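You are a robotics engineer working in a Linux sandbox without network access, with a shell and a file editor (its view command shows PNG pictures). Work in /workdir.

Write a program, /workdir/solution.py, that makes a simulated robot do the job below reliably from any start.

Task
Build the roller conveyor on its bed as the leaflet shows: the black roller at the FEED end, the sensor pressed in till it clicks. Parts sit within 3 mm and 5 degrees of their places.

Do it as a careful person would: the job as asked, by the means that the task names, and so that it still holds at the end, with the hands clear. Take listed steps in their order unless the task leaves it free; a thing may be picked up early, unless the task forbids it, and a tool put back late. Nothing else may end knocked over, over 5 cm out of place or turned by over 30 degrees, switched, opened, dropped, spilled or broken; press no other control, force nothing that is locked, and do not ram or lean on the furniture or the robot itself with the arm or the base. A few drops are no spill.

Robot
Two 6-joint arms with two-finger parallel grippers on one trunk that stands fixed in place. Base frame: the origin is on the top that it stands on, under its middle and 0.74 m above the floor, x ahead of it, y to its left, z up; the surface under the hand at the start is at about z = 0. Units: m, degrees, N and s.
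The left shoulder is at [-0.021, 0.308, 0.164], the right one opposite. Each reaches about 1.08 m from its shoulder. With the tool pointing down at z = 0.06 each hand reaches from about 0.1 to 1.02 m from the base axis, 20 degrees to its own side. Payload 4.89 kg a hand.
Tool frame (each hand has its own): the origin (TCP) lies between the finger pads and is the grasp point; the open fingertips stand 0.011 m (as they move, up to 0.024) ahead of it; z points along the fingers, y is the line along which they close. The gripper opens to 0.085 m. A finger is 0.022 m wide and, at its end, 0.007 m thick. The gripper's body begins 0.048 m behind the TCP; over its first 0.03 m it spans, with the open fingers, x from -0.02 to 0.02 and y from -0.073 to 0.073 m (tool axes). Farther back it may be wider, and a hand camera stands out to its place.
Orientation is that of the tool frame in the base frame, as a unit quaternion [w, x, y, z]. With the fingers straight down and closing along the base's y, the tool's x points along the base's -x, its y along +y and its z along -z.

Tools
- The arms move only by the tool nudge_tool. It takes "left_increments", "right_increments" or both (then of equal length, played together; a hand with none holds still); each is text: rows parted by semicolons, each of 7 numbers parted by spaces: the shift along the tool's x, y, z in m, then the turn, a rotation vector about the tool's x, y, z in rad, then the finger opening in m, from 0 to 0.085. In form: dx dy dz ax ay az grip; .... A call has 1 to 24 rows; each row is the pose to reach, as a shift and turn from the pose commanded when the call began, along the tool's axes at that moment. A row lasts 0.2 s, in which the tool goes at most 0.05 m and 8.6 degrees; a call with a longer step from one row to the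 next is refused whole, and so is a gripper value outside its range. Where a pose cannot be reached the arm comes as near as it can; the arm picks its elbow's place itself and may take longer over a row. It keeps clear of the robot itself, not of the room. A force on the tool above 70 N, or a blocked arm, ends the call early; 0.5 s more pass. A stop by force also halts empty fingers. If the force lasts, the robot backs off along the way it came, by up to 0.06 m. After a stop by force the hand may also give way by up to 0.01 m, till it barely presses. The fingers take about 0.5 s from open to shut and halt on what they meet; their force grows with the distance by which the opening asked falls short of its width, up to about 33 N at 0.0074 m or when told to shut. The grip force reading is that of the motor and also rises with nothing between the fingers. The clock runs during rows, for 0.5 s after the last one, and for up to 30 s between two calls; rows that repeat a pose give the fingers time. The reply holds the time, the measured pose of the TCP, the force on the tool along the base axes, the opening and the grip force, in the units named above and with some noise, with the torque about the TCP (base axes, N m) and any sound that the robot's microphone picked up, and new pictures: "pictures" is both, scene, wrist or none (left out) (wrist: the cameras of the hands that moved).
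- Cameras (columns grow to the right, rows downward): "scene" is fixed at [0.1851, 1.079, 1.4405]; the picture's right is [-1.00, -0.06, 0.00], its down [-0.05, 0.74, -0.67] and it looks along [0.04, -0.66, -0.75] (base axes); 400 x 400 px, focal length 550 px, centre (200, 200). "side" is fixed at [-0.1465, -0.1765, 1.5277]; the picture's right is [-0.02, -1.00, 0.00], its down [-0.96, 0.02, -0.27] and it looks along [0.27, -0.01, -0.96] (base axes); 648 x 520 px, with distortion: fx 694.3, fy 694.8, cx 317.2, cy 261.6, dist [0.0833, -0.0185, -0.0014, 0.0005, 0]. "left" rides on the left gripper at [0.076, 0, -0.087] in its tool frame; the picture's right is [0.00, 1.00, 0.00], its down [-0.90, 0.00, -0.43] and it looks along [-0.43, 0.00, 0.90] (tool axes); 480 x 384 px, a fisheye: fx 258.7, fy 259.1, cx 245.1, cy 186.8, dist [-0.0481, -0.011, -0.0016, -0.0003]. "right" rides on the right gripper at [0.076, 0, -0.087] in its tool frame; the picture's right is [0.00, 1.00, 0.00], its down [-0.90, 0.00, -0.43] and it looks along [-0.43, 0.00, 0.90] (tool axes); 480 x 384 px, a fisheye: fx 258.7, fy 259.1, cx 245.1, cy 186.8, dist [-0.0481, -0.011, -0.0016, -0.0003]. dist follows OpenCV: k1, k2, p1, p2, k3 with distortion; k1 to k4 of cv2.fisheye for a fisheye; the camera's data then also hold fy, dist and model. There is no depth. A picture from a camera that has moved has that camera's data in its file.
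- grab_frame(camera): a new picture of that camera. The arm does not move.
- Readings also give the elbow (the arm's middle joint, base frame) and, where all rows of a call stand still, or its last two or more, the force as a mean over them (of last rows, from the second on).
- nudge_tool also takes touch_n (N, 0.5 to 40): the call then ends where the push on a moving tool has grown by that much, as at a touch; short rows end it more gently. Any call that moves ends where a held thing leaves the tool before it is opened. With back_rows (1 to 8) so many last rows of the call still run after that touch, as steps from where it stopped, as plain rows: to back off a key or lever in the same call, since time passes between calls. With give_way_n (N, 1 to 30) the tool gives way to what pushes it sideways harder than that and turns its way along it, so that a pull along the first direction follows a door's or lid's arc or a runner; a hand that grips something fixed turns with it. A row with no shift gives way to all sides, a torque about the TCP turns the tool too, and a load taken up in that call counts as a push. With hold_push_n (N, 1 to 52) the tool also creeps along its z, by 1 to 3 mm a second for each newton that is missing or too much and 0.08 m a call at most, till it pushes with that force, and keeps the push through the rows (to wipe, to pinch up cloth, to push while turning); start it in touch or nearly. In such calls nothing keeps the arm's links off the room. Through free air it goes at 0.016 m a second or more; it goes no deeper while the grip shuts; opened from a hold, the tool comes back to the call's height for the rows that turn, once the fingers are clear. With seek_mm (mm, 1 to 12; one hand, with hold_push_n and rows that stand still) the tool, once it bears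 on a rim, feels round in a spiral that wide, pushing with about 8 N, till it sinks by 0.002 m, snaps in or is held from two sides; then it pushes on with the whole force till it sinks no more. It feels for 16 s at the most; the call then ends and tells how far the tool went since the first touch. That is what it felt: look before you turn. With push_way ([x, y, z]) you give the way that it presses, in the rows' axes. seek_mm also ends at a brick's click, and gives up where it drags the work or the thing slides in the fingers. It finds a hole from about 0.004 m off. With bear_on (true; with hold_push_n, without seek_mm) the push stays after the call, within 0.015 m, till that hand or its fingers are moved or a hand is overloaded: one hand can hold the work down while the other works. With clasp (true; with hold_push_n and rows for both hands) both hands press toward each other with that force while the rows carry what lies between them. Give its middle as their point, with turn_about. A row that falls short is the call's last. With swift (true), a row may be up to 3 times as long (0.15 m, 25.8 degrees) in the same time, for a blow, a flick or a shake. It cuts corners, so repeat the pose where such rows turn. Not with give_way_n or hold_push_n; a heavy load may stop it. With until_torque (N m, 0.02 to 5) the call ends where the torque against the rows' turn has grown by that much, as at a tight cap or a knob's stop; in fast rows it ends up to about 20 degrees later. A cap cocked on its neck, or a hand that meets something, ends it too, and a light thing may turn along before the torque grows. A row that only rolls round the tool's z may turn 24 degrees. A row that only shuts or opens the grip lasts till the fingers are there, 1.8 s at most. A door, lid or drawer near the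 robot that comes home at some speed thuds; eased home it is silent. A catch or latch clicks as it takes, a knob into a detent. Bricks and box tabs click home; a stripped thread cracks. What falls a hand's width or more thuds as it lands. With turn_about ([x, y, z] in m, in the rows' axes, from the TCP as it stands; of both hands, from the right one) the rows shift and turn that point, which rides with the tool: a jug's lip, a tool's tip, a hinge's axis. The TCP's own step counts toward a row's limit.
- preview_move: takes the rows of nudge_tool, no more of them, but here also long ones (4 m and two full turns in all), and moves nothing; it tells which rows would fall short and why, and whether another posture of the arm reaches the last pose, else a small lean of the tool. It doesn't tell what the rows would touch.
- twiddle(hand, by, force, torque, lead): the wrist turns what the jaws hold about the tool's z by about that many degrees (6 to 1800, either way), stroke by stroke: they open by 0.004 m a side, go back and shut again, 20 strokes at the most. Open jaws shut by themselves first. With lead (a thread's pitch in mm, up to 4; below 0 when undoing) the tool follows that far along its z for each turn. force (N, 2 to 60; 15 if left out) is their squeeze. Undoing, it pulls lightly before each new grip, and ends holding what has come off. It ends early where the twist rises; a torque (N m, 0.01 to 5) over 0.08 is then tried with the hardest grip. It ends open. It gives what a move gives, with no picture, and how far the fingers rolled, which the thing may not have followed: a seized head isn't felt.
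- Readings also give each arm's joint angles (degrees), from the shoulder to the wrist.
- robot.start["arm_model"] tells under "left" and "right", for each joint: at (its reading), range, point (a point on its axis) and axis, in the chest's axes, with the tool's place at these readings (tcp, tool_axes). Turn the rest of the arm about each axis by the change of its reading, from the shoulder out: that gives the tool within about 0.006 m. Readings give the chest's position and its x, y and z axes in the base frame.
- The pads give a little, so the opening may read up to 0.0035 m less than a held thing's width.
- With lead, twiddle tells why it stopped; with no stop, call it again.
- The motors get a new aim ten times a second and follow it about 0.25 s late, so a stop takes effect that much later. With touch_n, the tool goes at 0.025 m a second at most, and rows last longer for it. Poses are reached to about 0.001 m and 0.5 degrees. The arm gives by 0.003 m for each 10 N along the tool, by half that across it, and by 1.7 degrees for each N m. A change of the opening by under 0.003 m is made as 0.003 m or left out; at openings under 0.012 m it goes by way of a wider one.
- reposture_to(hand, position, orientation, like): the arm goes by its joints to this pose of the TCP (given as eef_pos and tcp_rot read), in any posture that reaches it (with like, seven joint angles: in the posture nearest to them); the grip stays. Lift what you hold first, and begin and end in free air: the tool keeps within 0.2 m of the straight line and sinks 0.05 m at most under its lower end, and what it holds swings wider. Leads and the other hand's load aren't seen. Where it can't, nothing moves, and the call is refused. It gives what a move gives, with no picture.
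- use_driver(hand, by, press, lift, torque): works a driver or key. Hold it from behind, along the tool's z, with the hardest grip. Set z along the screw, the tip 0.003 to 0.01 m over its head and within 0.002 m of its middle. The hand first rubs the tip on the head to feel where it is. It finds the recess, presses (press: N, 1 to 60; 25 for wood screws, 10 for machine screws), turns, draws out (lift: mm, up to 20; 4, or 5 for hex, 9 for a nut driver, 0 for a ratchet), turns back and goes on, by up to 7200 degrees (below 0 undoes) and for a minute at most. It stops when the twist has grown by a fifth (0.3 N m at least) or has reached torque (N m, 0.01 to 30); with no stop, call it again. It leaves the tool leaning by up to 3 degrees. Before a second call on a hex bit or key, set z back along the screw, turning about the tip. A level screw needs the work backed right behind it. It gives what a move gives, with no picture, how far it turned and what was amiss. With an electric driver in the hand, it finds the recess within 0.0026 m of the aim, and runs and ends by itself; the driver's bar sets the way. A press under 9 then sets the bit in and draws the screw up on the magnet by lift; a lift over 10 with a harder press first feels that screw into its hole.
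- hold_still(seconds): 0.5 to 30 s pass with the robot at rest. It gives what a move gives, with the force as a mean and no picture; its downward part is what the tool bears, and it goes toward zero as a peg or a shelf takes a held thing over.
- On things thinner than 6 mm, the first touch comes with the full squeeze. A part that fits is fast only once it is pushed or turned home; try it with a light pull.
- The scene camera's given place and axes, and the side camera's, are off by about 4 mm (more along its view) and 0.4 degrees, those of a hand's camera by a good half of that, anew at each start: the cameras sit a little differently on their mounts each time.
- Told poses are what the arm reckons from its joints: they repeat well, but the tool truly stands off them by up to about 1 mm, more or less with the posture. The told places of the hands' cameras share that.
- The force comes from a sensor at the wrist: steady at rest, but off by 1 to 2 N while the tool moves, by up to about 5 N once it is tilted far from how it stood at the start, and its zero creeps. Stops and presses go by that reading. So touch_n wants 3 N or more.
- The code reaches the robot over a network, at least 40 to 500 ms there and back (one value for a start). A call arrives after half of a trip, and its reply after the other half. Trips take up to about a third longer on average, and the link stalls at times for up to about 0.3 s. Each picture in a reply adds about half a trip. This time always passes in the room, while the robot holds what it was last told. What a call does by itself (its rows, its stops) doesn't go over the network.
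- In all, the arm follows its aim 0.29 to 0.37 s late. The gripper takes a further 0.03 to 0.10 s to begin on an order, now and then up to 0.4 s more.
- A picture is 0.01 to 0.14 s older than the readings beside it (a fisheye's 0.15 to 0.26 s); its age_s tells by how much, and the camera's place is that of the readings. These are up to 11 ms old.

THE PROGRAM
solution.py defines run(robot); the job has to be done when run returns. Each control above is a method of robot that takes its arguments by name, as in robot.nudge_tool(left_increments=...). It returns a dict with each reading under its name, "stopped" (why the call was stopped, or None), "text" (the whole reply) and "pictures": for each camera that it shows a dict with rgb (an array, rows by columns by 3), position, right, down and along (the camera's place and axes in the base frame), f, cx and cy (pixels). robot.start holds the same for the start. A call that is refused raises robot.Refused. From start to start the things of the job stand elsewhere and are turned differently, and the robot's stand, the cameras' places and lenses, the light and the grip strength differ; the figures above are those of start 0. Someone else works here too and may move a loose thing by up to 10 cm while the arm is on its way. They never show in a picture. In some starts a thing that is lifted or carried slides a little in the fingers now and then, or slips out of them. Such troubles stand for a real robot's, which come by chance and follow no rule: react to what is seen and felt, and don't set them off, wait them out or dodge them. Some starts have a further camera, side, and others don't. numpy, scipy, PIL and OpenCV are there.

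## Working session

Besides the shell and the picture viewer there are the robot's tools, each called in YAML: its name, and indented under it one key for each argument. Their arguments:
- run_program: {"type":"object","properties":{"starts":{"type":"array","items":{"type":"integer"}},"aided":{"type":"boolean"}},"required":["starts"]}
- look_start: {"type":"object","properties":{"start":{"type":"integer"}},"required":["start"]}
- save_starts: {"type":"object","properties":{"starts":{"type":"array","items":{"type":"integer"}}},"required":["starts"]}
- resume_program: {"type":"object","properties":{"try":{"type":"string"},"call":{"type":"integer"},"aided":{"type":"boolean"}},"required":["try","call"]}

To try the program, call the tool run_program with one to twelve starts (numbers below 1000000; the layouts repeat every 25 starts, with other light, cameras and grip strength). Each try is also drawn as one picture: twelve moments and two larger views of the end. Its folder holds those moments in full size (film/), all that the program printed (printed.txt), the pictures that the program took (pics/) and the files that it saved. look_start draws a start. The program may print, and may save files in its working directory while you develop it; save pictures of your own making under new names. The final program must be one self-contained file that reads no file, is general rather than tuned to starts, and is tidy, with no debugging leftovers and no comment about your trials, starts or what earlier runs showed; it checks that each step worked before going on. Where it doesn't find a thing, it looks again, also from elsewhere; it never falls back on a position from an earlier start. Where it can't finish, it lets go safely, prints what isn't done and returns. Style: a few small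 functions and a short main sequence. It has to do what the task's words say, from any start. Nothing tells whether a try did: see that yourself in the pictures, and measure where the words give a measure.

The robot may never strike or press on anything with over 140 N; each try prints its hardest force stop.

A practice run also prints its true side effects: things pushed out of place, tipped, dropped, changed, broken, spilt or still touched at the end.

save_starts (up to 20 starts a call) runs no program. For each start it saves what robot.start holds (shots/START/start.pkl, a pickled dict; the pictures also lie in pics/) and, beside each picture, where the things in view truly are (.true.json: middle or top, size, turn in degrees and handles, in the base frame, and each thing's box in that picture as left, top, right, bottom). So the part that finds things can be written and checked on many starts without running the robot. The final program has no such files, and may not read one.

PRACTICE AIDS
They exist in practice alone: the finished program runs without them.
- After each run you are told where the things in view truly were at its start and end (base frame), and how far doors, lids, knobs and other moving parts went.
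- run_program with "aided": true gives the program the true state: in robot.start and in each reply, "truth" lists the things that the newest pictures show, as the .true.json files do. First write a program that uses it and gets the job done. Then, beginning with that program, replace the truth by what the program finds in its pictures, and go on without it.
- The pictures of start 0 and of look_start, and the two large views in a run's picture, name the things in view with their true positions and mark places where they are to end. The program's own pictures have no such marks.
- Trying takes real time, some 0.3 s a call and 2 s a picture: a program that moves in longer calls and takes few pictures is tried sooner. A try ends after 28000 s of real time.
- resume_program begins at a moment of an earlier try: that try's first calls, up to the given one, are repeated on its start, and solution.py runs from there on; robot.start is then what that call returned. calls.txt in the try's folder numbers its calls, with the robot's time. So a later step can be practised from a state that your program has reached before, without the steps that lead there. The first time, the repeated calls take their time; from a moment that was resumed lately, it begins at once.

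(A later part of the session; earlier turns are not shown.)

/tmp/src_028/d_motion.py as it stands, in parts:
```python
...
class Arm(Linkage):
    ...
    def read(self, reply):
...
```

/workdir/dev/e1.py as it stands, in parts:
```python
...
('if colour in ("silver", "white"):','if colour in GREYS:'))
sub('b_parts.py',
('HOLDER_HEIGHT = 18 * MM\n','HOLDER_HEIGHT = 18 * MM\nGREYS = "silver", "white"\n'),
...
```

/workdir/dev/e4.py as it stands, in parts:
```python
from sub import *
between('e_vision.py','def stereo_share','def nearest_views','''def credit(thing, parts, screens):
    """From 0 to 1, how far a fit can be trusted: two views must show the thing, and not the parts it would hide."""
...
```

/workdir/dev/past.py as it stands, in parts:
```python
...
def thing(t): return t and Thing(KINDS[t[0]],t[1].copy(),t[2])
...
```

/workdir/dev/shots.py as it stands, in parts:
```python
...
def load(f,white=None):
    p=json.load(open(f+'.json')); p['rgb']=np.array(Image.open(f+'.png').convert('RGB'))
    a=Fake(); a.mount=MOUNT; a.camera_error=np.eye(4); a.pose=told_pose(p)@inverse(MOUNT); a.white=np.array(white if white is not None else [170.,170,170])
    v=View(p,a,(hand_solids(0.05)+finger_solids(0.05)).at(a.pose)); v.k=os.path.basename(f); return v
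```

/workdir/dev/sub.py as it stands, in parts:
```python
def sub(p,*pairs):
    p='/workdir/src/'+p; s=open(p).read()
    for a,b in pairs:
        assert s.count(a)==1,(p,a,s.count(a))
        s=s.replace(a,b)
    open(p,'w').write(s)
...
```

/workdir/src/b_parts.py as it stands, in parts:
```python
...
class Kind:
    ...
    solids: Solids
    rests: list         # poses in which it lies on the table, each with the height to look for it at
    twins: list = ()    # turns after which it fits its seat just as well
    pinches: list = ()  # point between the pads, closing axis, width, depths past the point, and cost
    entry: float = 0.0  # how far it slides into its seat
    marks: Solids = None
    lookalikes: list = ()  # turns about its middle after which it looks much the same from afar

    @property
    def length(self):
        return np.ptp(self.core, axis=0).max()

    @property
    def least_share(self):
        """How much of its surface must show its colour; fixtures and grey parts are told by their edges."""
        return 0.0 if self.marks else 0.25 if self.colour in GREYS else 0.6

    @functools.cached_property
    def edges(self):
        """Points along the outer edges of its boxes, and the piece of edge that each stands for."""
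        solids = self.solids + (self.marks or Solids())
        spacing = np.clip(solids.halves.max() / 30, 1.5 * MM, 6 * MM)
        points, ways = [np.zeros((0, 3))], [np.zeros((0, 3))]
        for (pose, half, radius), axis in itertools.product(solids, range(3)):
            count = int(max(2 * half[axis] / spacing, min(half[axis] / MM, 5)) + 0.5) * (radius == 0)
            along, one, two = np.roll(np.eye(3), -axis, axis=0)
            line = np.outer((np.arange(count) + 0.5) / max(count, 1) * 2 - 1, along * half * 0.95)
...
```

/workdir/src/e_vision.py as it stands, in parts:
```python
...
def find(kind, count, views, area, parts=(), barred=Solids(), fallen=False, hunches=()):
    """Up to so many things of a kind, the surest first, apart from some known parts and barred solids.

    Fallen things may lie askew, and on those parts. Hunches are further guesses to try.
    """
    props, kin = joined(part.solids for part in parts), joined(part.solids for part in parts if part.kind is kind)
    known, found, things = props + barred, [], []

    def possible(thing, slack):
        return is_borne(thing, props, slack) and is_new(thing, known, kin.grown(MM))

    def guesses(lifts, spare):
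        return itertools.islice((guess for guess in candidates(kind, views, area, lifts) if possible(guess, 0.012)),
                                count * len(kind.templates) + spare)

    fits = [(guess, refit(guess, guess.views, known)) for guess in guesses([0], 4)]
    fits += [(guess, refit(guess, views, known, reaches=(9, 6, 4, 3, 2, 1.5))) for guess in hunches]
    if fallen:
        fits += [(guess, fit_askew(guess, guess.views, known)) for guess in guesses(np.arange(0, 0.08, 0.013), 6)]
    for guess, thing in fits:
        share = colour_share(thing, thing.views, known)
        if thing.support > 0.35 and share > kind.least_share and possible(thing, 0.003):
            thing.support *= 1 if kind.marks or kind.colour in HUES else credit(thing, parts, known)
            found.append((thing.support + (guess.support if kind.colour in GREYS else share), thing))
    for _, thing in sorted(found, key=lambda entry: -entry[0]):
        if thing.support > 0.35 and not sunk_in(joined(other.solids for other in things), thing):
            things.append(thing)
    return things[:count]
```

```bash
cd /workdir; cat src/h_find.py src/i_hands.py
```

```text
from g_plan import *


# ---------------------------------------------------------------- finding a loose part

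UNSEEN_END = 0.12  # the redness granted to an end of the sensor that no picture shows


def confirmed(thing, view, screens):
    """Whether a view shows the thing where it is thought to be."""
    support = refit(thing, [view], screens, FIXED, reaches=(2,)).support
    share = colour_share(thing, [view], screens)
    log(f"    confirm {thing.kind.name} support {support:.2f} share {share:.2f}")  # dev
    return support > 0.6 or share > thing.kind.least_share and support > (0.1 if share > 0.9 else 0.25)


def laid_flat(part):
    """The part as it would lie on the table, on the face that is most nearly down."""
    axis = np.argmax(np.abs(part.pose[2, :3]))
    face = part.pose[:3, axis] * np.sign(part.pose[2, axis])
    level = Thing(part.kind, twist([*part.middle, *np.cross(face, UP)]) @ shift(*-part.middle) @ part.pose)
    return Thing(part.kind, shift(z=-level.lowest) @ level.pose, flat=True)


def best_lookalike(part, screens):
    """Of the poses that look much like a part's, turned or shifted along it, the one its pictures bear out best."""
    kind, views, middle = part.kind, part.views, shift(*part.kind.core.mean(0))
    starts = [Thing(kind, part.pose @ middle @ twin @ inverse(middle)) for twin in kind.lookalikes]
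    if kind in ON_BARE_TABLE and part.lowest < 0.008:
        starts += [laid_flat(start) for start in [part, *starts]]
    fits = [part] + [refit(start, views, screens, spread=(0.005, 0.005, 0.003, 0.04, 0.04, 0.3),
                           reaches=(10, 8, 6, 4, 3, 2, 1.5, 1.5)) for start in starts]
    fits = [refit(Thing(kind, fit.pose @ shift(x * MM), flat=fit.flat), views, screens, reaches=(3, 2, 1.5, 1.5))
            for fit in fits for x in range(-12, 13, 2)]
    best = max(fits, key=lambda fit: fit.support + 0.18 * fit.flat)
    log("    lookalikes", show(part.pose, best.pose), f"{part.support:.2f} {best.support:.2f}", best.flat)  # dev
    return best


def on_the_frames(cell, kind, views):
    """Guesses for a roller that fell on the conveyor, where it is hard to tell from those in their seats."""
    return [Thing(kind, cell.bed.pose @ shift(x * MM, 0, 0.065) @ turn("z", 90), 0.4, views)
            for x in range(-110, 111, 10) if kind in cell.fallen and kind.solids is ROLLER_SHAPE]


def look_round(cell, guess, distance):
    """The parts of a guess's kind that new pictures from that distance show; the sure and near ones first."""
    kind, spot, reach = guess.kind, guess.middle, 0.2 + distance / 3
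    views = cell.look_at(spot, distance=distance, along=guess.pose[:3, 0])
    parts = [part for part in cell.parts(guess) if part.kind is not SENSOR]
    hunches = [hunch for hunch in on_the_frames(cell, kind, views) if np.linalg.norm(hunch.middle - spot) < reach]
    found = find(kind, 2, views, cell.table_area(spot, reach), parts, cell.tent(), kind in cell.fallen, hunches)
    found = [part for part in found if part.support > 0.55 or sunk_in(cell.refuted, part) < 0.3]
    log("    look", kind.name, np.round(spot, 3), round(distance, 2), len(views),  # dev
        [(np.round(part.middle, 3).tolist(), round(float(part.support), 2)) for part in found])  # dev
    return sorted(found, key=lambda part: np.linalg.norm(part.middle - spot) / 2 - min(part.support, 0.6))


def inspect(cell, guess):
    """Measures a part from close by, and follows it up if it has moved. None if it is gone."""
    for _ in range(3):
        found = look_round(cell, guess, 0.11 + guess.kind.length / 3)
        if found and np.linalg.norm(found[0].middle - guess.middle) < 0.045:
            cell.note([part for part in found[1:] if part.support > 0.55])
            return best_lookalike(found[0], cell.things(guess))
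        cell.refuted += guess.solids
        if not any(part.support > 0.55 for part in found) and guess in cell.loose:
            found = look_round(cell, guess, 0.3) or found
        if not found:
            return None
        guess.pose = found[0].pose
    return None


def redness(pose, view):
    """How much redder than the rest of the sensor's top face its middle looks, or None where the view hides it."""
    points = apply(pose, np.mgrid[-6:7:2, -6:7:2, 15:16].reshape(3, -1).T * MM)
    pixels = view.pixels(points)
    if unit(view.pose[:3, 3] - points.mean(0)) @ pose[:3, 2] < 0.3 or sample(view.clear, pixels).min() < 1:
        return None
    red, green, _ = (sample(view.image, pixels) / view.arm.white).T
    return np.ptp(np.percentile(green / (red + 0.01), (10, 90)))


def find_dot(cell, sensor):
    """Turns the sensor's pose so that its z axis points to the end with the red dot; tells whether there is one."""
    ends, reds = [sensor.pose, sensor.pose @ turn("x", 180)], []
    for end in ends:
        if end[2, 2] > -0.5 and all(redness(end, view) is None for view in sensor.views):
            sensor.views = sensor.views + cell.look_at(sensor.middle, 1, facing=[unit(end[:3, 2] + 1.2 * UP)])
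        seen = [red for red in (redness(end, view) for view in sensor.views) if red is not None]
        reds.append(max(seen, default=UNSEEN_END))
        log("    dot", seen)  # dev
        if reds[-1] > 0.25:
            break
    sensor.pose = ends[np.argmax(reds)]
    return max(reds) >= UNSEEN_END and reds != [UNSEEN_END] * 2


def sightings(cell, kind):
    """Where parts of a kind were last seen, and then, if none of those remains, where a search shows them."""
    last_seen = [part for part in cell.loose if part.kind is kind]
    start, (x0, x1, y0, y1) = (last_seen or [cell.bed])[0].middle, cell.table_area()
    yield from last_seen
    spots = itertools.product(np.linspace(x0 + 0.15, x1 - 0.17, 3), np.linspace(y0 + 0.17, y1 - 0.1, 6), [0])
    for spot in sorted(spots, key=lambda spot: np.linalg.norm(spot - start)):
        if not any(part.kind is kind for part in cell.loose):
            guess = Thing(kind, shift(*spot + cell.random.uniform(-0.06, 0.06, 3) * [1, 1, 0]))
            yield from look_round(cell, guess, cell.random.uniform(0.2, 0.3))


def measured(cell, guess):
    """A loose part as new pictures show it, which takes the guess's place among the known ones; or None."""
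    part = inspect(cell, guess)
    cell.loose = [other for other in cell.loose if other is not guess]
    if part and part.kind is SENSOR and not find_dot(cell, part):
        cell.refuted += part.solids
        return None
    if part:
        cell.loose = [part] + [other for other in cell.loose if sunk_in(part.solids, other) < 0.3]
    return part


def loose_parts(cell, kind):
    """The loose parts of a kind, each freshly measured."""
    return filter(None, (measured(cell, guess) for guess in sightings(cell, kind)))
from h_find import *


# ---------------------------------------------------------------- picking and seating

PADS = shift(z=0.012)
BITE = 0.003  # the fingers go at least this far past the middle of a part, unless they touch something
BETWEEN_PADS = blocks((-10, 10, 0, 0, -12, 22)).skin(0.003)[0]
PIVOTS = 0, -6, 6, -13, 13, -21, 21, -30, 30, -40, 40, -50, 50


def fall_angle(tool):
    """Degrees, about the closing axis, from the fingers' direction to the way a load would slide."""
    return np.degrees(np.arctan2(-tool[2, 0], -tool[2, 2]))


def fit_load(load, views, fall, drop=0.0, pitch=0.0, reaches=(4, 3, 2, 1.5)):
    """The load, in the tool's axes, fitted to views after a slide between the pads; the first is the hand's own."""
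    axes = PADS @ turn("y", fall)
    rest = shift(z=drop) @ turn("y", pitch) @ inverse(axes) @ load.pose
    spread = (0.0004, 0.0004, 0.001, 0.005, 0.01, 0.008) if len(views) == 1 else (0.002, 0.0004, 0.002, 0.005, 0.04, 0.008)
    state, support, evidence = fit_edges(
        load.kind, views, lambda state, view: inverse(view.pose) @ views[0].tool @ axes @ twist(state) @ rest,
        spread, reaches=reaches)
    return Thing(load.kind, axes @ twist(state) @ rest, support, views, evidence)


def locate_load(load, views, drops, pitches):
    """Where some views show the load in the fingers; the less change that takes, the likelier."""
    tool = views[0].tool
    falls = [fall_angle(tool)]
    falls += [fall for fall in (fall_angle(last.tool) for last in load.views[:1]) if abs(fall - falls[0]) > 20]

    def merit(entry):
        fall, fit = entry
        slide = offset(PADS @ turn("y", fall), fit.pose @ inverse(load.pose) @ PADS @ turn("y", fall))
        doubt = (0.06 * ramp(np.linalg.norm(slide[:3]), 0.0005, 0.003) + 0.1 * ramp(-slide[2], 0.001, 0.004)
                 + 0.15 * ramp(abs(slide[4]), 0.01, 0.05)) / len(views)
        share = colour_share(Thing(load.kind, tool @ fit.pose), views) if load.kind.colour in HUES else 1
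        pinched = fit.solids.distance(BETWEEN_PADS).min() < 0.001
        return (fit.evidence + 50) * (fit.support + 1) * (1 - doubt) * share ** 2 * pinched

    fits = sorted(((fall, fit_load(load, views, fall, drop * MM, pitch, (5, 3, 2)))
                   for fall in falls for drop in drops for pitch in pitches), key=merit)
    fits = [(fall, fit_load(fit, views, fall, reaches=(3, 2, 1.5))) for fall, fit in fits[-6:]]
    best = max((falls[0], fit_load(load, views, falls[0])), *fits, key=merit)[1]
    log("    in hand", show(PADS, best.pose @ inverse(load.pose) @ PADS),  # dev
        f"support {best.support:.2f} evidence {best.evidence:.0f} views {len(views)}")  # dev
    return best


def measure_load(cell, arm):
    """Measures the load with the hand's own camera, and notes whether that leaves any doubt."""
    before, arm.load = arm.load, locate_load(arm.load, [cell.snap(arm)], range(-3, 43, 3), (0, -3, 3))
    arm.unsure |= arm.load.support < 0.4 or np.linalg.norm(arm.load.middle - before.middle) > 0.004


def check_load(cell, arm):
    """Measures the load; if it has slid or is hard to make out, the other hand looks at it from the side."""
    measure_load(cell, arm)
    if arm.unsure:
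        heading, sides = arm.other.parked, unit(np.outer((1, -1), arm.pose[:3, 1]) + 0.6 * UP)
        looks = (cell.look_at(apply(arm.pose, arm.load.middle) - 0.02 * UP, 1, distance, facing=sides)
                 for distance in (0.15, 0.21, 0.28))
        views = next(filter(None, looks), [])
        cell.park(arm.other, heading)
        if views:
            arm.load = locate_load(arm.load, arm.load.views + views, range(-16, 37, 4), PIVOTS)
            arm.unsure = arm.load.support < 0.4


def grip(cell, part, transfer):
    """From just short of the part: checks that it is still there, and closes the fingers on it."""
    arm, view, screens = transfer.arm, cell.snap(transfer.arm), cell.things(part)
    seen = refit(part, [view, *part.views], screens, spread=(0.003, 0.003, 0.002, 0.03, 0.03, 0.04))
    log("    hover", show(part.pose, seen.pose), f"support {seen.support:.2f}")  # dev
    if not confirmed(seen, view, screens):
        cell.refuted += part.solids
        raise Setback(f"the {part.kind.name} is no longer where it was seen")
    part.pose = seen.pose
    grasp = part.pose @ transfer.grasp
    goal = grasp @ shift(z=max(BITE - transfer.depth, 0))
    bumps = Solids()
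    if arm.glide(grasp @ shift(z=-0.03), touch_n=6) or arm.glide(goal, stride=0.005, touch_n=6):
        bumps = under_fingertips(transfer.opening).at(arm.pose)
        log("    touched", show(grasp, arm.pose), arm.force, transfer.depth)  # dev
        arm.glide(arm.pose @ shift(z=fingertip(transfer.opening) - fingertip(transfer.width) - 0.0002))
    if offset(arm.pose, grasp)[2] < transfer.depth + 0.001:
        arm.set_grip(0)
    log("    grip", arm.opening, show(grasp, arm.pose), arm.force)  # dev
    if not transfer.width - 0.004 < arm.opening < transfer.width + 0.002:
        let_go(arm, transfer.opening)
        cell.fallen.add(part.kind)
        cell.refuted += part.solids
        cell.bumps += bumps
        cell.loose.sort(key=lambda other: other is part)
        raise Setback(f"the fingers did not get hold of the {part.kind.name}")
    miss = offset(arm.pose, grasp)
    arm.load, arm.held = Thing(part.kind, shift(miss[0], 0, miss[2]) @ inverse(transfer.grasp)), arm.opening
    arm.origin, arm.unsure = [(arm.pose, part.lowest)], False


def approach(cell, part, transfer):
    """Brings the open hand to just short of its grasp; tells whether there was a way."""
    grasp = part.pose @ transfer.grasp
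    transfer.arm.set_grip(transfer.opening)
    return cell.go(transfer.arm, grasp @ shift(z=-STANDOFF), then=[grasp])


def fetch(cell, part, transfer):
    """Takes up a loose part and measures it in the fingers; tells whether there was a way to it."""
    arm = transfer.arm
    log(f"  {arm.side} lean {lean(part.pose @ transfer.grasp):.0f}", transfer.opening, transfer.release, transfer.park,  # dev
        np.round(transfer.grasp[:3, 3], 3))  # dev
    if not cell.park(arm.other, transfer.park) or not approach(cell, part, transfer):
        return False
    grip(cell, part, transfer)
    cell.loose.remove(part)
    for hand in cell.arms:
        hand.sounds.clear()
    arm.glide(shift(z=part.kind.entry + HEADROOM + LIFT) @ arm.pose, stride=0.008)
    measure_load(cell, arm)
    return True


def let_go(arm, opening):
    arm.load = None
    arm.set_grip(opening)
    arm.glide(arm.pose @ shift(z=-STANDOFF), stride=0.015)


def hand_over(cell, give, take, pose):
    """Carries the load to a pose in the air, where the other hand takes it."""
    giver, taker = give.arm, take.arm
    if not cell.go(giver, pose @ inverse(giver.load.pose)):
        raise Setback("there is no way to the handover")
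    measure_load(cell, giver)
    part = Thing(giver.load.kind, giver.pose @ giver.load.pose, views=giver.load.views)
    if not approach(cell, part, take):
        raise Setback("the other hand finds no way to the handover")
    grip(cell, part, take)
    taker.origin = []
    let_go(giver, give.opening)
    cell.park(giver, take.park)
    measure_load(cell, taker)


def hover(cell, arm, goal):
    """Carries the load to just above where a tool pose would put it; tells whether there was a way."""
    return cell.go(arm, shift(z=arm.load.kind.entry + HEADROOM + SLIDE) @ goal, then=[goal])


def lower(arm, goal):
    """Lowers the load until it bears, feeling round if that is on a rim; tells whether it got into its seat."""
    entry = arm.load.kind.entry
    bears = (arm.glide(shift(z=entry + 0.004) @ goal, stride=0.004, touch_n=6)
             or arm.glide(shift(z=-0.012) @ goal, stride=0.002, touch_n=6))
    log("    lowered", np.round((arm.pose[:3, 3] - goal[:3, 3]) * 1000, 1), arm.force)  # dev
    if arm.pose[2, 3] > goal[2, 3] + 0.003:
        arm.press(10)
        log("    pressed", np.round((arm.pose[:3, 3] - goal[:3, 3]) * 1000, 1), arm.force)  # dev
    if goal[2, 3] + 0.65 * entry < arm.pose[2, 3] < goal[2, 3] + entry + 0.004:
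        arm.press(10, seek_mm=4)
        log("    sought", np.round((arm.pose[:3, 3] - goal[:3, 3]) * 1000, 1), arm.force, pose_error(arm.pose, goal)[1])  # dev
    return bears and arm.pose[2, 3] < goal[2, 3] + 0.65 * entry


def realign(cell, views, screens=Solids()):
    """Corrects the pose of the bed, with all that stands on it, from some views."""
    things = [cell.bed, *cell.placed]
    screens = screens + joined(part.solids for part in cell.loose)
    seen = refit(Thing(Group(things), np.eye(4)), views, screens, LEVEL, reaches=(6, 4, 3, 2, 1.5))
    log("    bed", show(cell.bed.pose, seen.pose @ cell.bed.pose), f"{seen.support:.2f}")  # dev
    if seen.support > 0.55:
        for thing in things:
            thing.pose = seen.pose @ thing.pose


def seat_load(cell, step, arm, twin):
    """Carries the load to its seat and sets it in; tells whether it was felt to go all the way down."""
    def goal():
        return step.seat(cell) @ twin @ inverse(arm.load.pose)

    for _ in range(4):
        if not hover(cell, arm, goal()):
            break
        check_load(cell, arm)
        realign(cell, arm.load.views[:1], arm.load.solids.at(arm.pose))
        if arm.load.support < 0.2 or not hover(cell, arm, goal()):
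            break
        above = arm.pose[2, 3]
        if lower(arm, goal()):
            return arm.pose[2, 3] < goal()[2, 3] + 0.003
        arm.unsure = True
        arm.glide(shift(z=above - arm.pose[2, 3]) @ arm.pose, stride=0.006)
    raise Setback(f"the {step.kind.name} does not go into its seat")


def put_down(cell, arm, places):
    """Sets the load down at the first of some places in reach, each a tool pose over a floor height, or else here."""
    kind = arm.load.kind

    def goal(tool, floor):
        return shift(z=floor - Thing(kind, tool @ arm.load.pose).lowest) @ tool

    place = next((place for place in places if hover(cell, arm, goal(*place))), None) or (arm.pose, 0)
    lower(arm, goal(*place))
    cell.fallen.add(kind)
    cell.loose.insert(0, Thing(kind, arm.pose @ arm.load.pose))
    let_go(arm, arm.held + 0.012)


def is_at(cell, part, views):
    """Whether the views show a part within tolerance of its pose; it takes two to tell its height."""
    give = 1 if len(views) == 1 else 3
    seen = refit(part, views, cell.things(part), (0.0015, 0.0015, 0.001 * give, 0.01 * give, 0.01 * give, 0.01))
    error = np.linalg.norm(apply(seen.pose, part.kind.core) - apply(part.pose, part.kind.core), axis=1).max()
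    log("    placed", part.kind.name, show(part.pose, seen.pose), f"{error * 1000:.1f} support {seen.support:.2f}")  # dev
    return seen.support > 0.55 and error < 0.0035


def check_seated(cell, step, arm, twin, felt_down):
    """Looks at a part that was let go of; it counts as placed only if it is seen in its seat."""
    part = Thing(step.kind, step.seat(cell) @ twin)
    for glance in (True, False) if felt_down else (False,):
        views = [cell.snap(arm)] if glance else cell.look_at(part.middle, distance=0.16, along=part.pose[:3, 0])
        realign(cell, views, part.solids)
        part.pose = step.seat(cell) @ twin
        if is_at(cell, part, views):
            cell.settle(refit(part, views, cell.things(), np.divide(LEVEL, 3), reaches=(3, 2, 1.5)))
            return
    cell.loose.insert(0, part)
    cell.fallen.add(step.kind)
    raise Setback(f"the {step.kind.name} is not in its seat")


def press_home(cell, sensor):
    """Bears on the sensor's top with closed fingers, harder and harder, until it clicks."""
    top = shift(*apply(sensor.pose, (0, 0, 0.015)))
    tools = [(arm, top @ turn("z", heading_of(sensor.pose) + yaw) @ turn("y", 180) @ shift(z=-fingertip(0)))
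             for arm in cell.arms for yaw in (0, 90, 180, 270)]
    tools = [(arm, tool) for arm, tool in tools if arm.solve(tool) is not None]
    for arm, tool in sorted(tools, key=lambda entry: strain(entry[0].solve(entry[1]))):
        cell.park(arm.other)
        if cell.go(arm, shift(z=0.03) @ tool, then=[tool]):
            arm.set_grip(0)
            arm.glide(shift(z=-0.004) @ tool, stride=0.003, touch_n=5)
            for force in 15, 22, 29, 36, 43:
                if not cell.heard("snap", "click"):
                    arm.press(force)
            arm.glide(shift(z=STANDOFF) @ tool, stride=0.008)
            break
    if not cell.heard("snap", "click"):
        raise Setback("the sensor has not clicked")
```

```bash
cd /workdir; cat src/j_job.py; cat solution.py; cat dev/build.py
```

```text
from i_hands import *


# ---------------------------------------------------------------- the job

ATTEMPTS = 16


@dataclass
class Step:
    """A part and its seat: a place on the bed, or on the parts that some earlier steps set."""
    kind: Kind
    place: np.ndarray
    on: tuple = ()

    def seat(self, cell):
        drifts = [cell.placed[index].middle - Thing(STEPS[index].kind, cell.bed.pose @ STEPS[index].place).middle
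                  for index in self.on]
        return shift(*np.mean(drifts or [np.zeros(3)], axis=0)) @ cell.bed.pose @ self.place


STEPS = ([Step(FRAME, shift(0, y, 0.012)) for y in (0.04, -0.04)]
         + [Step(BLACK_ROLLER if x == NOTCHES[0] else SILVER_ROLLER, shift(x * MM, 0, 0.051) @ turn("z", 90), (0, 1))
            for x in NOTCHES]
         + [Step(RAIL, shift(0, y, 0.062), (index,)) for index, y in enumerate((0.04, -0.04))]
         + [Step(END_STOP, shift(0.145, 0, 0.012)), Step(ARCH, shift(0.04, 0, 0.012)),
            Step(SENSOR, shift(0.04, 0, 0.135), (11,))])


def deliver(cell, step, transfer):
    felt_down = seat_load(cell, step, transfer.arm, transfer.twin)
    let_go(transfer.arm, transfer.release)
    check_seated(cell, step, transfer.arm, transfer.twin, felt_down)


def has_landed(cell, step, part):
    """Whether a part lies in its seat already, as after a slip just above it."""
    for twin in step.kind.twins:
        seated = Thing(step.kind, step.seat(cell) @ twin)
        if seated.solids.distance(apply(part.pose, step.kind.core)).max() < 0.001:
            cell.loose.remove(part)
            cell.settle(seated)
            return True
    return False


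def set_aside(cell, part, places):
    """Moves a part to the first of some places on the table that there is a way to, which ends the attempt."""
    for place in places:
        for transfer in ways(cell, part, place, []):
            log("  set aside", part.kind.name, np.round(place[:3, 3], 2), round(place[2, 2], 1))  # dev
            if fetch(cell, part, transfer):
                put_down(cell, transfer.arm, [(place @ transfer.twin @ inverse(transfer.arm.load.pose), 0)])
                cell.start_afresh()
                raise Setback(f"the {part.kind.name} had to be set aside first")


def make_room(cell, part):
    """Takes away the nearest loose part that may be keeping the fingers from another."""
    gaps = {other: other.solids.distance(apply(part.pose, part.kind.core)).min() for other in cell.loose}
    for other in sorted(gaps, key=gaps.get):
        if other is not part and gaps[other] < 0.07 and (other := measured(cell, other)):
            set_aside(cell, other, stands(cell, other, other.kind.rests))


def install(cell, step):
    """One attempt to bring a part to its seat: directly, or turned over by way of the other hand or the table."""
    for part in loose_parts(cell, step.kind):
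        seat = step.seat(cell)
        if has_landed(cell, step, part):
            return None
        for transfer in ways(cell, part, seat, cell.tried):
            if fetch(cell, part, transfer):
                return deliver(cell, step, transfer)
        if step.kind in (FRAME, RAIL):
            for give, take, pose in handovers(cell, part, seat):
                log("  handover", np.round(pose[:3, 3], 2), np.round(take.grasp[:3, 3], 3))  # dev
                if fetch(cell, part, give):
                    hand_over(cell, give, take, pose)
                    return deliver(cell, step, take)
        else:
            set_aside(cell, part, stopovers(cell, part, seat))
    cell.start_afresh()
    for part in [part for part in cell.loose if part.kind is step.kind]:
        make_room(cell, part)
    raise Setback(f"no {step.kind.name} can be taken to its seat")


def dropped(cell, part):
    """The part where it would land if it fell straight down."""
    obstacles = cell.obstacles()
    while not sunk_in(obstacles, part):
        part.pose = shift(z=-0.004) @ part.pose
    return part


def recover(cell):
    """Empties the hands after a setback; a part that fell will be looked for under the hand."""
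    for arm in cell.arms:
        try:
            if arm.load and not arm.lost_load:
                part = Thing(arm.load.kind, arm.pose @ arm.load.pose)
                moves = [spot - part.middle for spot in cell.free_spots(part)]
                put_down(cell, arm, arm.origin + [(shift(*move) @ arm.pose, 0) for move in moves])
        except Setback as setback:
            print(f"Setback: {setback}.")
        if arm.lost_load:
            cell.loose.insert(0, dropped(cell, Thing(arm.load.kind, arm.pose @ arm.load.pose)))
            cell.fallen.add(arm.load.kind)
            cell.tried.clear()
            let_go(arm, arm.held + 0.012)


def persist(cell, action, *arguments):
    """Tries an action again after each setback, a few times."""
    cell.start_afresh()
    for attempt in range(ATTEMPTS):
        try:
            return action(cell, *arguments)
        except Setback as setback:
            print(f"Setback: {setback}.")
            recover(cell)
            if attempt == ATTEMPTS - 1 or any(arm.load for arm in cell.arms):
                raise


def misplaced(cell):
    """The names of the parts that a last look does not show in their seats."""
    doubtful = list(cell.placed)
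    for x in -0.08, 0.08, 0:
        if doubtful:
            views = cell.look_at(apply(cell.bed.pose, (x, 0, 0.05)), distance=0.22)
            realign(cell, views)
            doubtful = [part for part in doubtful if not is_at(cell, part, views)]
    return [part.kind.name for part in doubtful]


def stand_clear(cell):
    """Puts down whatever is still held, and takes both hands away from the work."""
    for action, *arguments in (recover,), *((Cell.park, arm) for arm in cell.arms):
        try:
            action(cell, *arguments)
        except (Setback, cell.robot.Refused) as trouble:
            print(f"While standing clear: {trouble}.")


def run(robot):
    cell = Cell(robot)
    try:
        cell.explore()
        log([(t.kind.name, np.round(t.middle, 3).tolist(), round(float(t.support), 2)) for t in cell.loose])  # dev
        for step in STEPS:
            log(step.kind.name)  # dev
            persist(cell, install, step)
        persist(cell, press_home, cell.placed[-1])
        wrong = misplaced(cell)
        print(f"Not seen in place: {', '.join(wrong)}." if wrong else "The conveyor is built and the sensor has clicked.")
    except (Setback, robot.Refused) as trouble:
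        left = [step.kind.name for step in STEPS[len(cell.placed):]] + ["the sensor's click"]
        print(f"Stopped: {trouble}. Not done: {', '.join(left)}.")
    stand_clear(cell)
import sys; sys.path[:0]=['/workdir/dev','/workdir/src']
import j_job, rec, chaos
def run(robot):
    r=rec.Recorder(robot)
    chaos.install(r)
    import contextlib,time
    t0=time.process_time()
    try:
        with open('log.txt','w') as f, contextlib.redirect_stdout(f): j_job.run(r)
    finally:
        r.save(); L=open('log.txt').read().split('\n')
        print('cpu',round(time.process_time()-t0),'setbacks',sum('Setback' in l for l in L),[l.strip() for l in L if 'GIVEN UP' in l],L[-2][-150:])
"""build.py [final]: concatenates src into solution.py (final) or restores the dev wrapper"""
import re,sys,shutil
ORDER='a_geometry c_arm b_parts d_motion e_vision f_cell g_plan h_find i_hands j_job'.split()
def text():
    out=[]
    for name in ORDER:
        lines=[l for l in open(f'/workdir/src/{name}.py').read().split('\n') if not re.match(r'from [a-z]_\w+ import \*',l) and not l.endswith('# dev')]
        out.append('\n'.join(lines).strip('\n'))
    s='\n\n\n'.join(out)+'\n'
    return re.sub(r'\n{4,}','\n\n\n',s)
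if __name__=='__main__':
    if sys.argv[1:]==['final']:
        s=text(); compile(s,'solution.py','exec'); open('/workdir/solution.py','w').write(s); print(len(s.split('\n')),'lines')
    else: shutil.copy('/workdir/dev/wrapper.py','/workdir/solution.py'); print('wrapper')
```

```bash
cd /workdir/dev; export OMP_NUM_THREADS=1; (python t57.py new > /tmp/t57.txt 2>&1 &) ; time python looks.py new >/dev/null 2>&1; python looks.py cmp old new | tail -30; cat /tmp/t57.txt
```

```text
A black roller looks 18 {'true': (11, 0), 'false': (0, 0), '?': (7, 0)}
A end stop looks 14 {'true': (8, 0), 'false': (0, 0), '?': (6, 0)}
A guide rail looks 31 {'true': (8, 1), 'false': (0, 0), '?': (26, 0)}
A sensor looks 34 {'true': (4, 0), 'false': (0, 1), '?': (8, 0)}
A sensor arch looks 12 {'true': (6, 0), 'false': (0, 0), '?': (6, 0)}
A side frame looks 30 {'true': (18, 0), 'false': (1, 0), '?': (11, 1)}
A silver roller looks 111 {'true': (43, 10), 'false': (0, 3), '?': (31, 10)}
B black roller looks 18 {'true': (11, 0), 'false': (0, 0), '?': (7, 0)}
B end stop looks 14 {'true': (8, 0), 'false': (0, 0), '?': (6, 0)}
B guide rail looks 31 {'true': (8, 1), 'false': (0, 0), '?': (26, 0)}
B sensor looks 34 {'true': (4, 0), 'false': (0, 0), '?': (11, 1)}
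B sensor arch looks 12 {'true': (6, 0), 'false': (0, 0), '?': (6, 0)}
B side frame looks 30 {'true': (18, 0), 'false': (1, 0), '?': (11, 1)}
B silver roller looks 111 {'true': (46, 10), 'false': (0, 17), '?': (40, 5)}
rt7 400 silver lost [] new [([0.36, 0.361, 0.025], 0.35, 'F')]
rt7 406 silver lost [([0.565, 0.4, 0.013], 0.38)] new []
rt9 419 silver lost [] new [([0.314, 0.307, 0.011], 0.41, 'F')]
rt9 445 silver lost [] new [([0.399, 0.093, 0.022], 0.42, 'F')]
rt9 459 silver lost [] new [([0.313, 0.303, 0.01], 0.44, 'F')]
204 367 silver lost [] new [([0.173, 0.565, 0.013], 0.65, '?')]
212 400 sensor lost [] new [([0.488, 0.295, 0.014], 0.99, '?')]
212 412 sensor lost [] new [([0.488, 0.295, 0.013], 0.77, '?')]
212 452 sensor lost [] new [([0.539, 0.329, 0.015], 0.92, '?')]
212 458 sensor lost [] new [([0.541, 0.33, 0.01], 0.53, '?')]
219 274 silver lost [] new [([0.425, -0.17, 0.017], 0.37, '?')]
219 304 silver lost [] new [([0.167, 0.187, 0.03], 0.36, '?')]
219 324 silver lost [] new [([0.427, -0.149, 0.015], 0.4, '?')]
t16 432 silver lost [] new [([0.509, 0.234, 0.036], 0.48, 'F')]
t16 471 silver lost [] new [([0.443, 0.211, 0.022], 0.46, 'F')]
15 differ
new 
confirm [[0.0, 0.34, 0.57, 0.76, 0.79], [0.36, 0.41, 0.53, 0.6, 0.67]] 
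empty [[0.0, 0.0, 0.01, 0.09, 0.16], [0.07, 0.41, 0.48, 0.58, 0.62]] 
hand [[0.15, 0.53, 0.69, 0.83, 0.89], [0.05, 0.15, 0.51, 1.53, 8.24]] 
 slides [np.float64(1.4), np.float64(1.8), np.float64(2.2), np.float64(2.3), np.float64(2.6), np.float64(2.6), np.float64(3.1), np.float64(8.2)] 
seated [0.79, 0.81, 0.87, 0.91, 0.93] 
empty seat [0.14, 0.22, 0.28, 0.33, 0.41]
real	3m51.463s
user	7m14.817s
sys	0m1.092s
```

```bash
cd /workdir/dev; cat looks.py
```

```text
"""looks.py TAG [kinds] : replays the recorded look_round calls with the present code -> looks_TAG.pkl ; looks.py cmp A B"""
from past import *
import re,io,contextlib,ast,multiprocessing as mp,h_find
NAMES={'side frame':'side frame','black roller':'drive roller','silver roller':'roller','guide rail':'guide rail','end stop':'end stop','sensor arch':'sensor arch','sensor':'counting sensor'}
RUNS='025_start7 025_start9 025_start10 025_start16 028_start204 028_start205 028_start211 028_start212 028_start219 028_start220'.split()
def entries(run):
    ks=[];fallen=set()
    for l in open(f'/workdir/runs/{run}/log.txt'):
        ks+=[int(k) for k in re.findall(r'#(\d+)',l)]
        m=re.search(r'Setback: the (.*) (slipped|is not in its seat)|did not get hold of the (.*)\.',l)
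        if m: fallen.add(m[1] or m[3])
        m=re.search(r'look (.*?) \[(.*?)\] (\S+) (\d) (\[.*\])',l)
        if m and int(m[4]): yield m[1],np.array(m[2].split(),float),float(m[3]),ks[-int(m[4]):],set(fallen)
def work(arg):
    run,kinds=arg; P=Past(run); out={}; seen={}
    for name,spot,dist,ks,fallen in entries(run):
        key=name,tuple(spot.round(2)),dist>0.19; seen[key]=seen.get(key,0)+1
        if kinds and name not in kinds or seen[key]>2 or ks[0]>900: continue
        views=[P.at(k)[2] for k in ks]; c=P.cell; kind=KINDS[name]; c.fallen={KINDS[n] for n in fallen}; c.look_at=lambda *a,**k:views
        guess=next((t for t in c.loose if t.kind is kind and np.linalg.norm(t.middle-spot)<0.002),None) or Thing(kind,shift(*spot-kind.core.mean(0)))
        with contextlib.redirect_stdout(io.StringIO()): found=h_find.look_round(c,guess,dist)
        T=[np.array(t['centre']) for k in ks for t in P.calls[k-1][2].get('truth',[]) if t['name']==NAMES[name]] if 'truth' in P.start else None
        out[run,ks[-1],name]=[(t.middle.round(3).tolist(),round(float(t.support),2),None if T is None else bool(min([np.linalg.norm(t.middle[:2]-x[:2]) for x in T]+[1])<0.012+kind.length/10)) for t in found]
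    return out
if __name__=='__main__':
    if sys.argv[1]=='cmp':
        A,B=(pickle.load(open(f'looks_{t}.pkl','rb')) for t in sys.argv[2:4]); keys=[k for k in A if k in B]
        for tag,R in ('A',A),('B',B):
            for name in sorted({k[2] for k in keys}):
                f=[x for k in keys if k[2]==name for x in R[k]]
                print(tag,name,'looks',sum(k[2]==name for k in keys),{lab:(sum(x[2] is val and x[1]>0.55 for x in f),sum(x[2] is val and x[1]<=0.55 for x in f)) for lab,val in (('true',True),('false',False),('?',None))})
        n=0
        for k in keys:
            a,b=([(x[0],x[1],x[2]) for x in R[k]] for R in (A,B))
            na=[x for x in a if all(np.linalg.norm(np.subtract(x[0],y[0]))>0.008 for y in b)]; nb=[x for x in b if all(np.linalg.norm(np.subtract(x[0],y[0]))>0.008 for y in a)]
            lost=[x for x in na if x[2] is not False and x is a[0]]; new=[x for x in nb if x[2] is not True and (x[1]>0.55 or x is b[0])]
            if (lost or new) and (n:=n+1)<=int((sys.argv[4:]or[25])[0]): print(k[0][-3:],k[1],k[2][:6],'lost',[x[:2] for x in lost],'new',[(*x[:2],'?' if x[2] is None else 'F') for x in new])
        print(n,'differ')
    else:
        res={}
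        with mp.Pool(2,maxtasksperchild=1) as pool:
            for r in pool.imap_unordered(work,[(r,sys.argv[2:]) for r in RUNS]): res.update(r)
        pickle.dump(res,open(f'looks_{sys.argv[1]}.pkl','wb')); print(len(res))
```

```bash
cd /workdir/dev; python - <<'EOF'
import pickle
for t in 'old','new':
    R=pickle.load(open(f'looks_{t}.pkl','rb'))
    for lab in True,False,None:
        print(t,lab,sorted(x[1] for k in R if k[2]=='silver roller' for x in R[k] if x[2] is lab and x[1]<0.66))
EOF
```

```text
old True [0.36, 0.38, 0.42, 0.45, 0.48, 0.49, 0.52, 0.53, 0.54, 0.54, 0.6, 0.63, 0.64]
old False [0.38, 0.42, 0.55]
old None [0.36, 0.41, 0.48, 0.49, 0.5, 0.5, 0.5, 0.53, 0.53, 0.53, 0.59, 0.59, 0.61, 0.62]
new True [0.36, 0.39, 0.46, 0.46, 0.46, 0.52, 0.52, 0.52, 0.52, 0.54, 0.56, 0.6]
new False [0.35, 0.36, 0.36, 0.37, 0.39, 0.4, 0.41, 0.41, 0.41, 0.42, 0.43, 0.43, 0.44, 0.46, 0.47, 0.48, 0.48]
new None [0.36, 0.37, 0.4, 0.53, 0.53, 0.61, 0.61, 0.64, 0.65, 0.65]
```

```bash
cd /workdir/dev; python - <<'EOF'
from sub import *
sub('b_parts.py',('''    @functools.cached_property
    def edges(self):''','''    @property
    def least_support(self):
        """How many of its edges must show; the faint steps that count on a shiny part abound elsewhere too."""
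        return 0.45 if self.colour == "silver" else 0.35

    @functools.cached_property
    def edges(self):'''))
sub('e_vision.py',('if thing.support > 0.35 and share > kind.least_share','if thing.support > kind.least_support and share > kind.least_share'),
 ('if thing.support > 0.35 and not sunk_in','if thing.support > kind.least_support and not sunk_in'))
s=open('wrapper.py').read()
s=s.replace("print('cpu',","print('MB',__import__('resource').getrusage(0).ru_maxrss//1024,'cpu',")
open('wrapper.py','w').write(s)
EOF
cat rec.py chaos.py; cd ..; python dev/build.py; free -m; df -h /workdir | tail -1
```

```text
import pickle,time,sys
def hook(calls_len,states):
    """record light cell state at each snap"""
    import f_cell
    orig=f_cell.Cell.snap
    def T(t): return t and (t.kind.name,t.pose.copy(),float(t.support))
    def snap(c,arm):
        v=orig(c,arm); v.k=calls_len()
        states[v.k]=dict(side=arm.side,caller=sys._getframe(1).f_code.co_name,arms={a.side:(a.pose.copy(),a.opening,T(a.load)) for a in c.arms},
                         loose=[T(t) for t in c.loose],placed=[T(t) for t in c.placed],bed=T(c.bed),leaflet=T(c.leaflet))
        states['cal']={a.side:(a.camera_error.copy(),a.white.copy()) for a in c.arms}
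        return v
    f_cell.Cell.snap=snap
class Recorder:
    """Wraps the robot, keeps every call and reply for offline replay."""
    def __init__(s,robot):
        s.robot=robot; s.start=robot.start; s.Refused=robot.Refused; s.calls=[]; s.states={}
        hook(lambda:len(s.calls),s.states)
    def __getattr__(s,name):
        f=getattr(s.robot,name)
        def call(**kw):
            try: r=f(**kw)
            except s.Refused as e:
                s.calls.append((name,kw,str(e))); raise
            s.calls.append((name,kw,r))
            if name=='grab_frame': print(f'      #{len(s.calls)}',end='')
            return r
        return call
    def save(s):
        pickle.dump((s.start,s.calls),open('rec.pkl','wb')); pickle.dump(s.states,open('states.pkl','wb'))
class Replay:
    class Refused(Exception): pass
    def __init__(s,path): s.start,s.calls=pickle.load(open(path,'rb')); s.k=0
    def __getattr__(s,name):
        def call(**kw):
            if s.k>=len(s.calls): raise SystemExit('replay over')
            n,k,r=s.calls[s.k]; s.k+=1
            if n!=name: raise SystemExit(f'replay diverged at {s.k}: {n} vs {name}')
            if isinstance(r,str): raise s.Refused(r)
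            return r
        return call
"""practice only: in aided runs, drops parts on purpose so that the recovery gets exercised; always caps the calls per step"""
import sys,json,numpy as np
import j_job,d_motion,i_hands,f_cell
from j_job import *
class Budget(Exception): pass
NAMES={'side frame':'side frame','black roller':'drive roller','silver roller':'roller','guide rail':'guide rail','end stop':'end stop','sensor arch':'sensor arch','sensor':'counting sensor'}
def install(r):
    cfg=json.load(open('/workdir/dev/chaos.json')); aided='truth' in r.start
    rng=np.random.default_rng(int(abs(r.start['left_eef_pos'][0])*1e4)+cfg['seed']); S=dict(drops=0,plan=None,first=0,kind=None,seen={})
    nudge,fetch,persist,snap=Arm.nudge,j_job.fetch,j_job.persist,Cell.snap
    def my_fetch(cell,part,transfer):
        ok=fetch(cell,part,transfer)
        S['plan']=rng.uniform(0,1) if ok and aided and S['drops']<cfg['max'] and rng.random()<cfg['p'].get(part.kind.name,cfg['p']['*']) else None
        return ok
    def my_nudge(arm,poses,**guards):
        if S['plan'] is not None and arm.load and not guards and arm.grip==0 and len(poses)>5:
            k=1+int(S['plan']*(len(poses)-3)); S['plan']=None; S['drops']+=1
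            rows=arm.rows(poses[:k+2]); (key,text),=rows.items(); lines=text.split(';')
            lines=[l if i<k else l.rsplit(' ',1)[0]+f' {min(arm.held+0.008,0.085):.4f}' for i,l in enumerate(lines)]
            arm.read(arm.robot.nudge_tool(**{key:';'.join(lines+[lines[-1]]*2)}))
            print('    CHAOS drop',arm.load.kind.name,np.round(apply(arm.pose,arm.load.middle),3))
            return nudge(arm,[arm.pose]*4)
        return nudge(arm,poses,**guards)
    def my_snap(cell,arm):
        if len(r.calls)-S['first']>cfg['budget'] and S['kind'] and not any(a.load for a in cell.arms): raise Budget()
        v=snap(cell,arm); r.states[v.k]['caller']=sys._getframe(1).f_code.co_name
        if aided and S['kind'] in cell.fallen:
            for t in r.calls[-1][2].get('truth',[]):
                if t['name']==NAMES[S['kind'].name] and all(np.linalg.norm(p.middle-t['centre'])>0.015 for p in cell.placed if p.kind is S['kind']):
                    key=t['name'],tuple(np.round(t['centre'],2))
                    if key not in S['seen'] and not arm.load and not arm.other.load: S['seen'][key]=1; print('    TRUTH',t['name'],t['centre'],t['yaw'],t['tilt'])
        return v
    def my_persist(cell,action,step):
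        S.update(drops=0,plan=None,first=len(r.calls),kind=step.kind if action is j_job.install else None)
        try: persist(cell,action,step); print('  STEP DONE',step.kind.name,'calls',len(r.calls)-S['first'],'drops',S['drops'])
        except Budget:
            print('  STEP GIVEN UP',step.kind.name,len(r.calls))
            if step.kind in (FRAME,ARCH,SENSOR) or not aided: raise Setback('dev budget')
            cell.settle(Thing(step.kind,step.seat(cell)))
        finally: S['kind']=None
    Arm.nudge,j_job.fetch,j_job.persist,Cell.snap=my_nudge,my_fetch,my_persist,my_snap
wrapper
               total        used        free      shared  buff/cache   available
Mem:            3984         347        3058          13         808        3636
Swap:              0           0           0
/dev/vda        252G  6.5G   75G   8% /
```

```bash
cd /workdir; (for i in $(seq 1 400); do free -m | awk '/Mem/{print $3,$7}'; sleep 10; done > /tmp/mem.txt 2>&1 &) ; rm -rf /tmp/src_029; cp -r src /tmp/src_029
```

```text
(no output)
```

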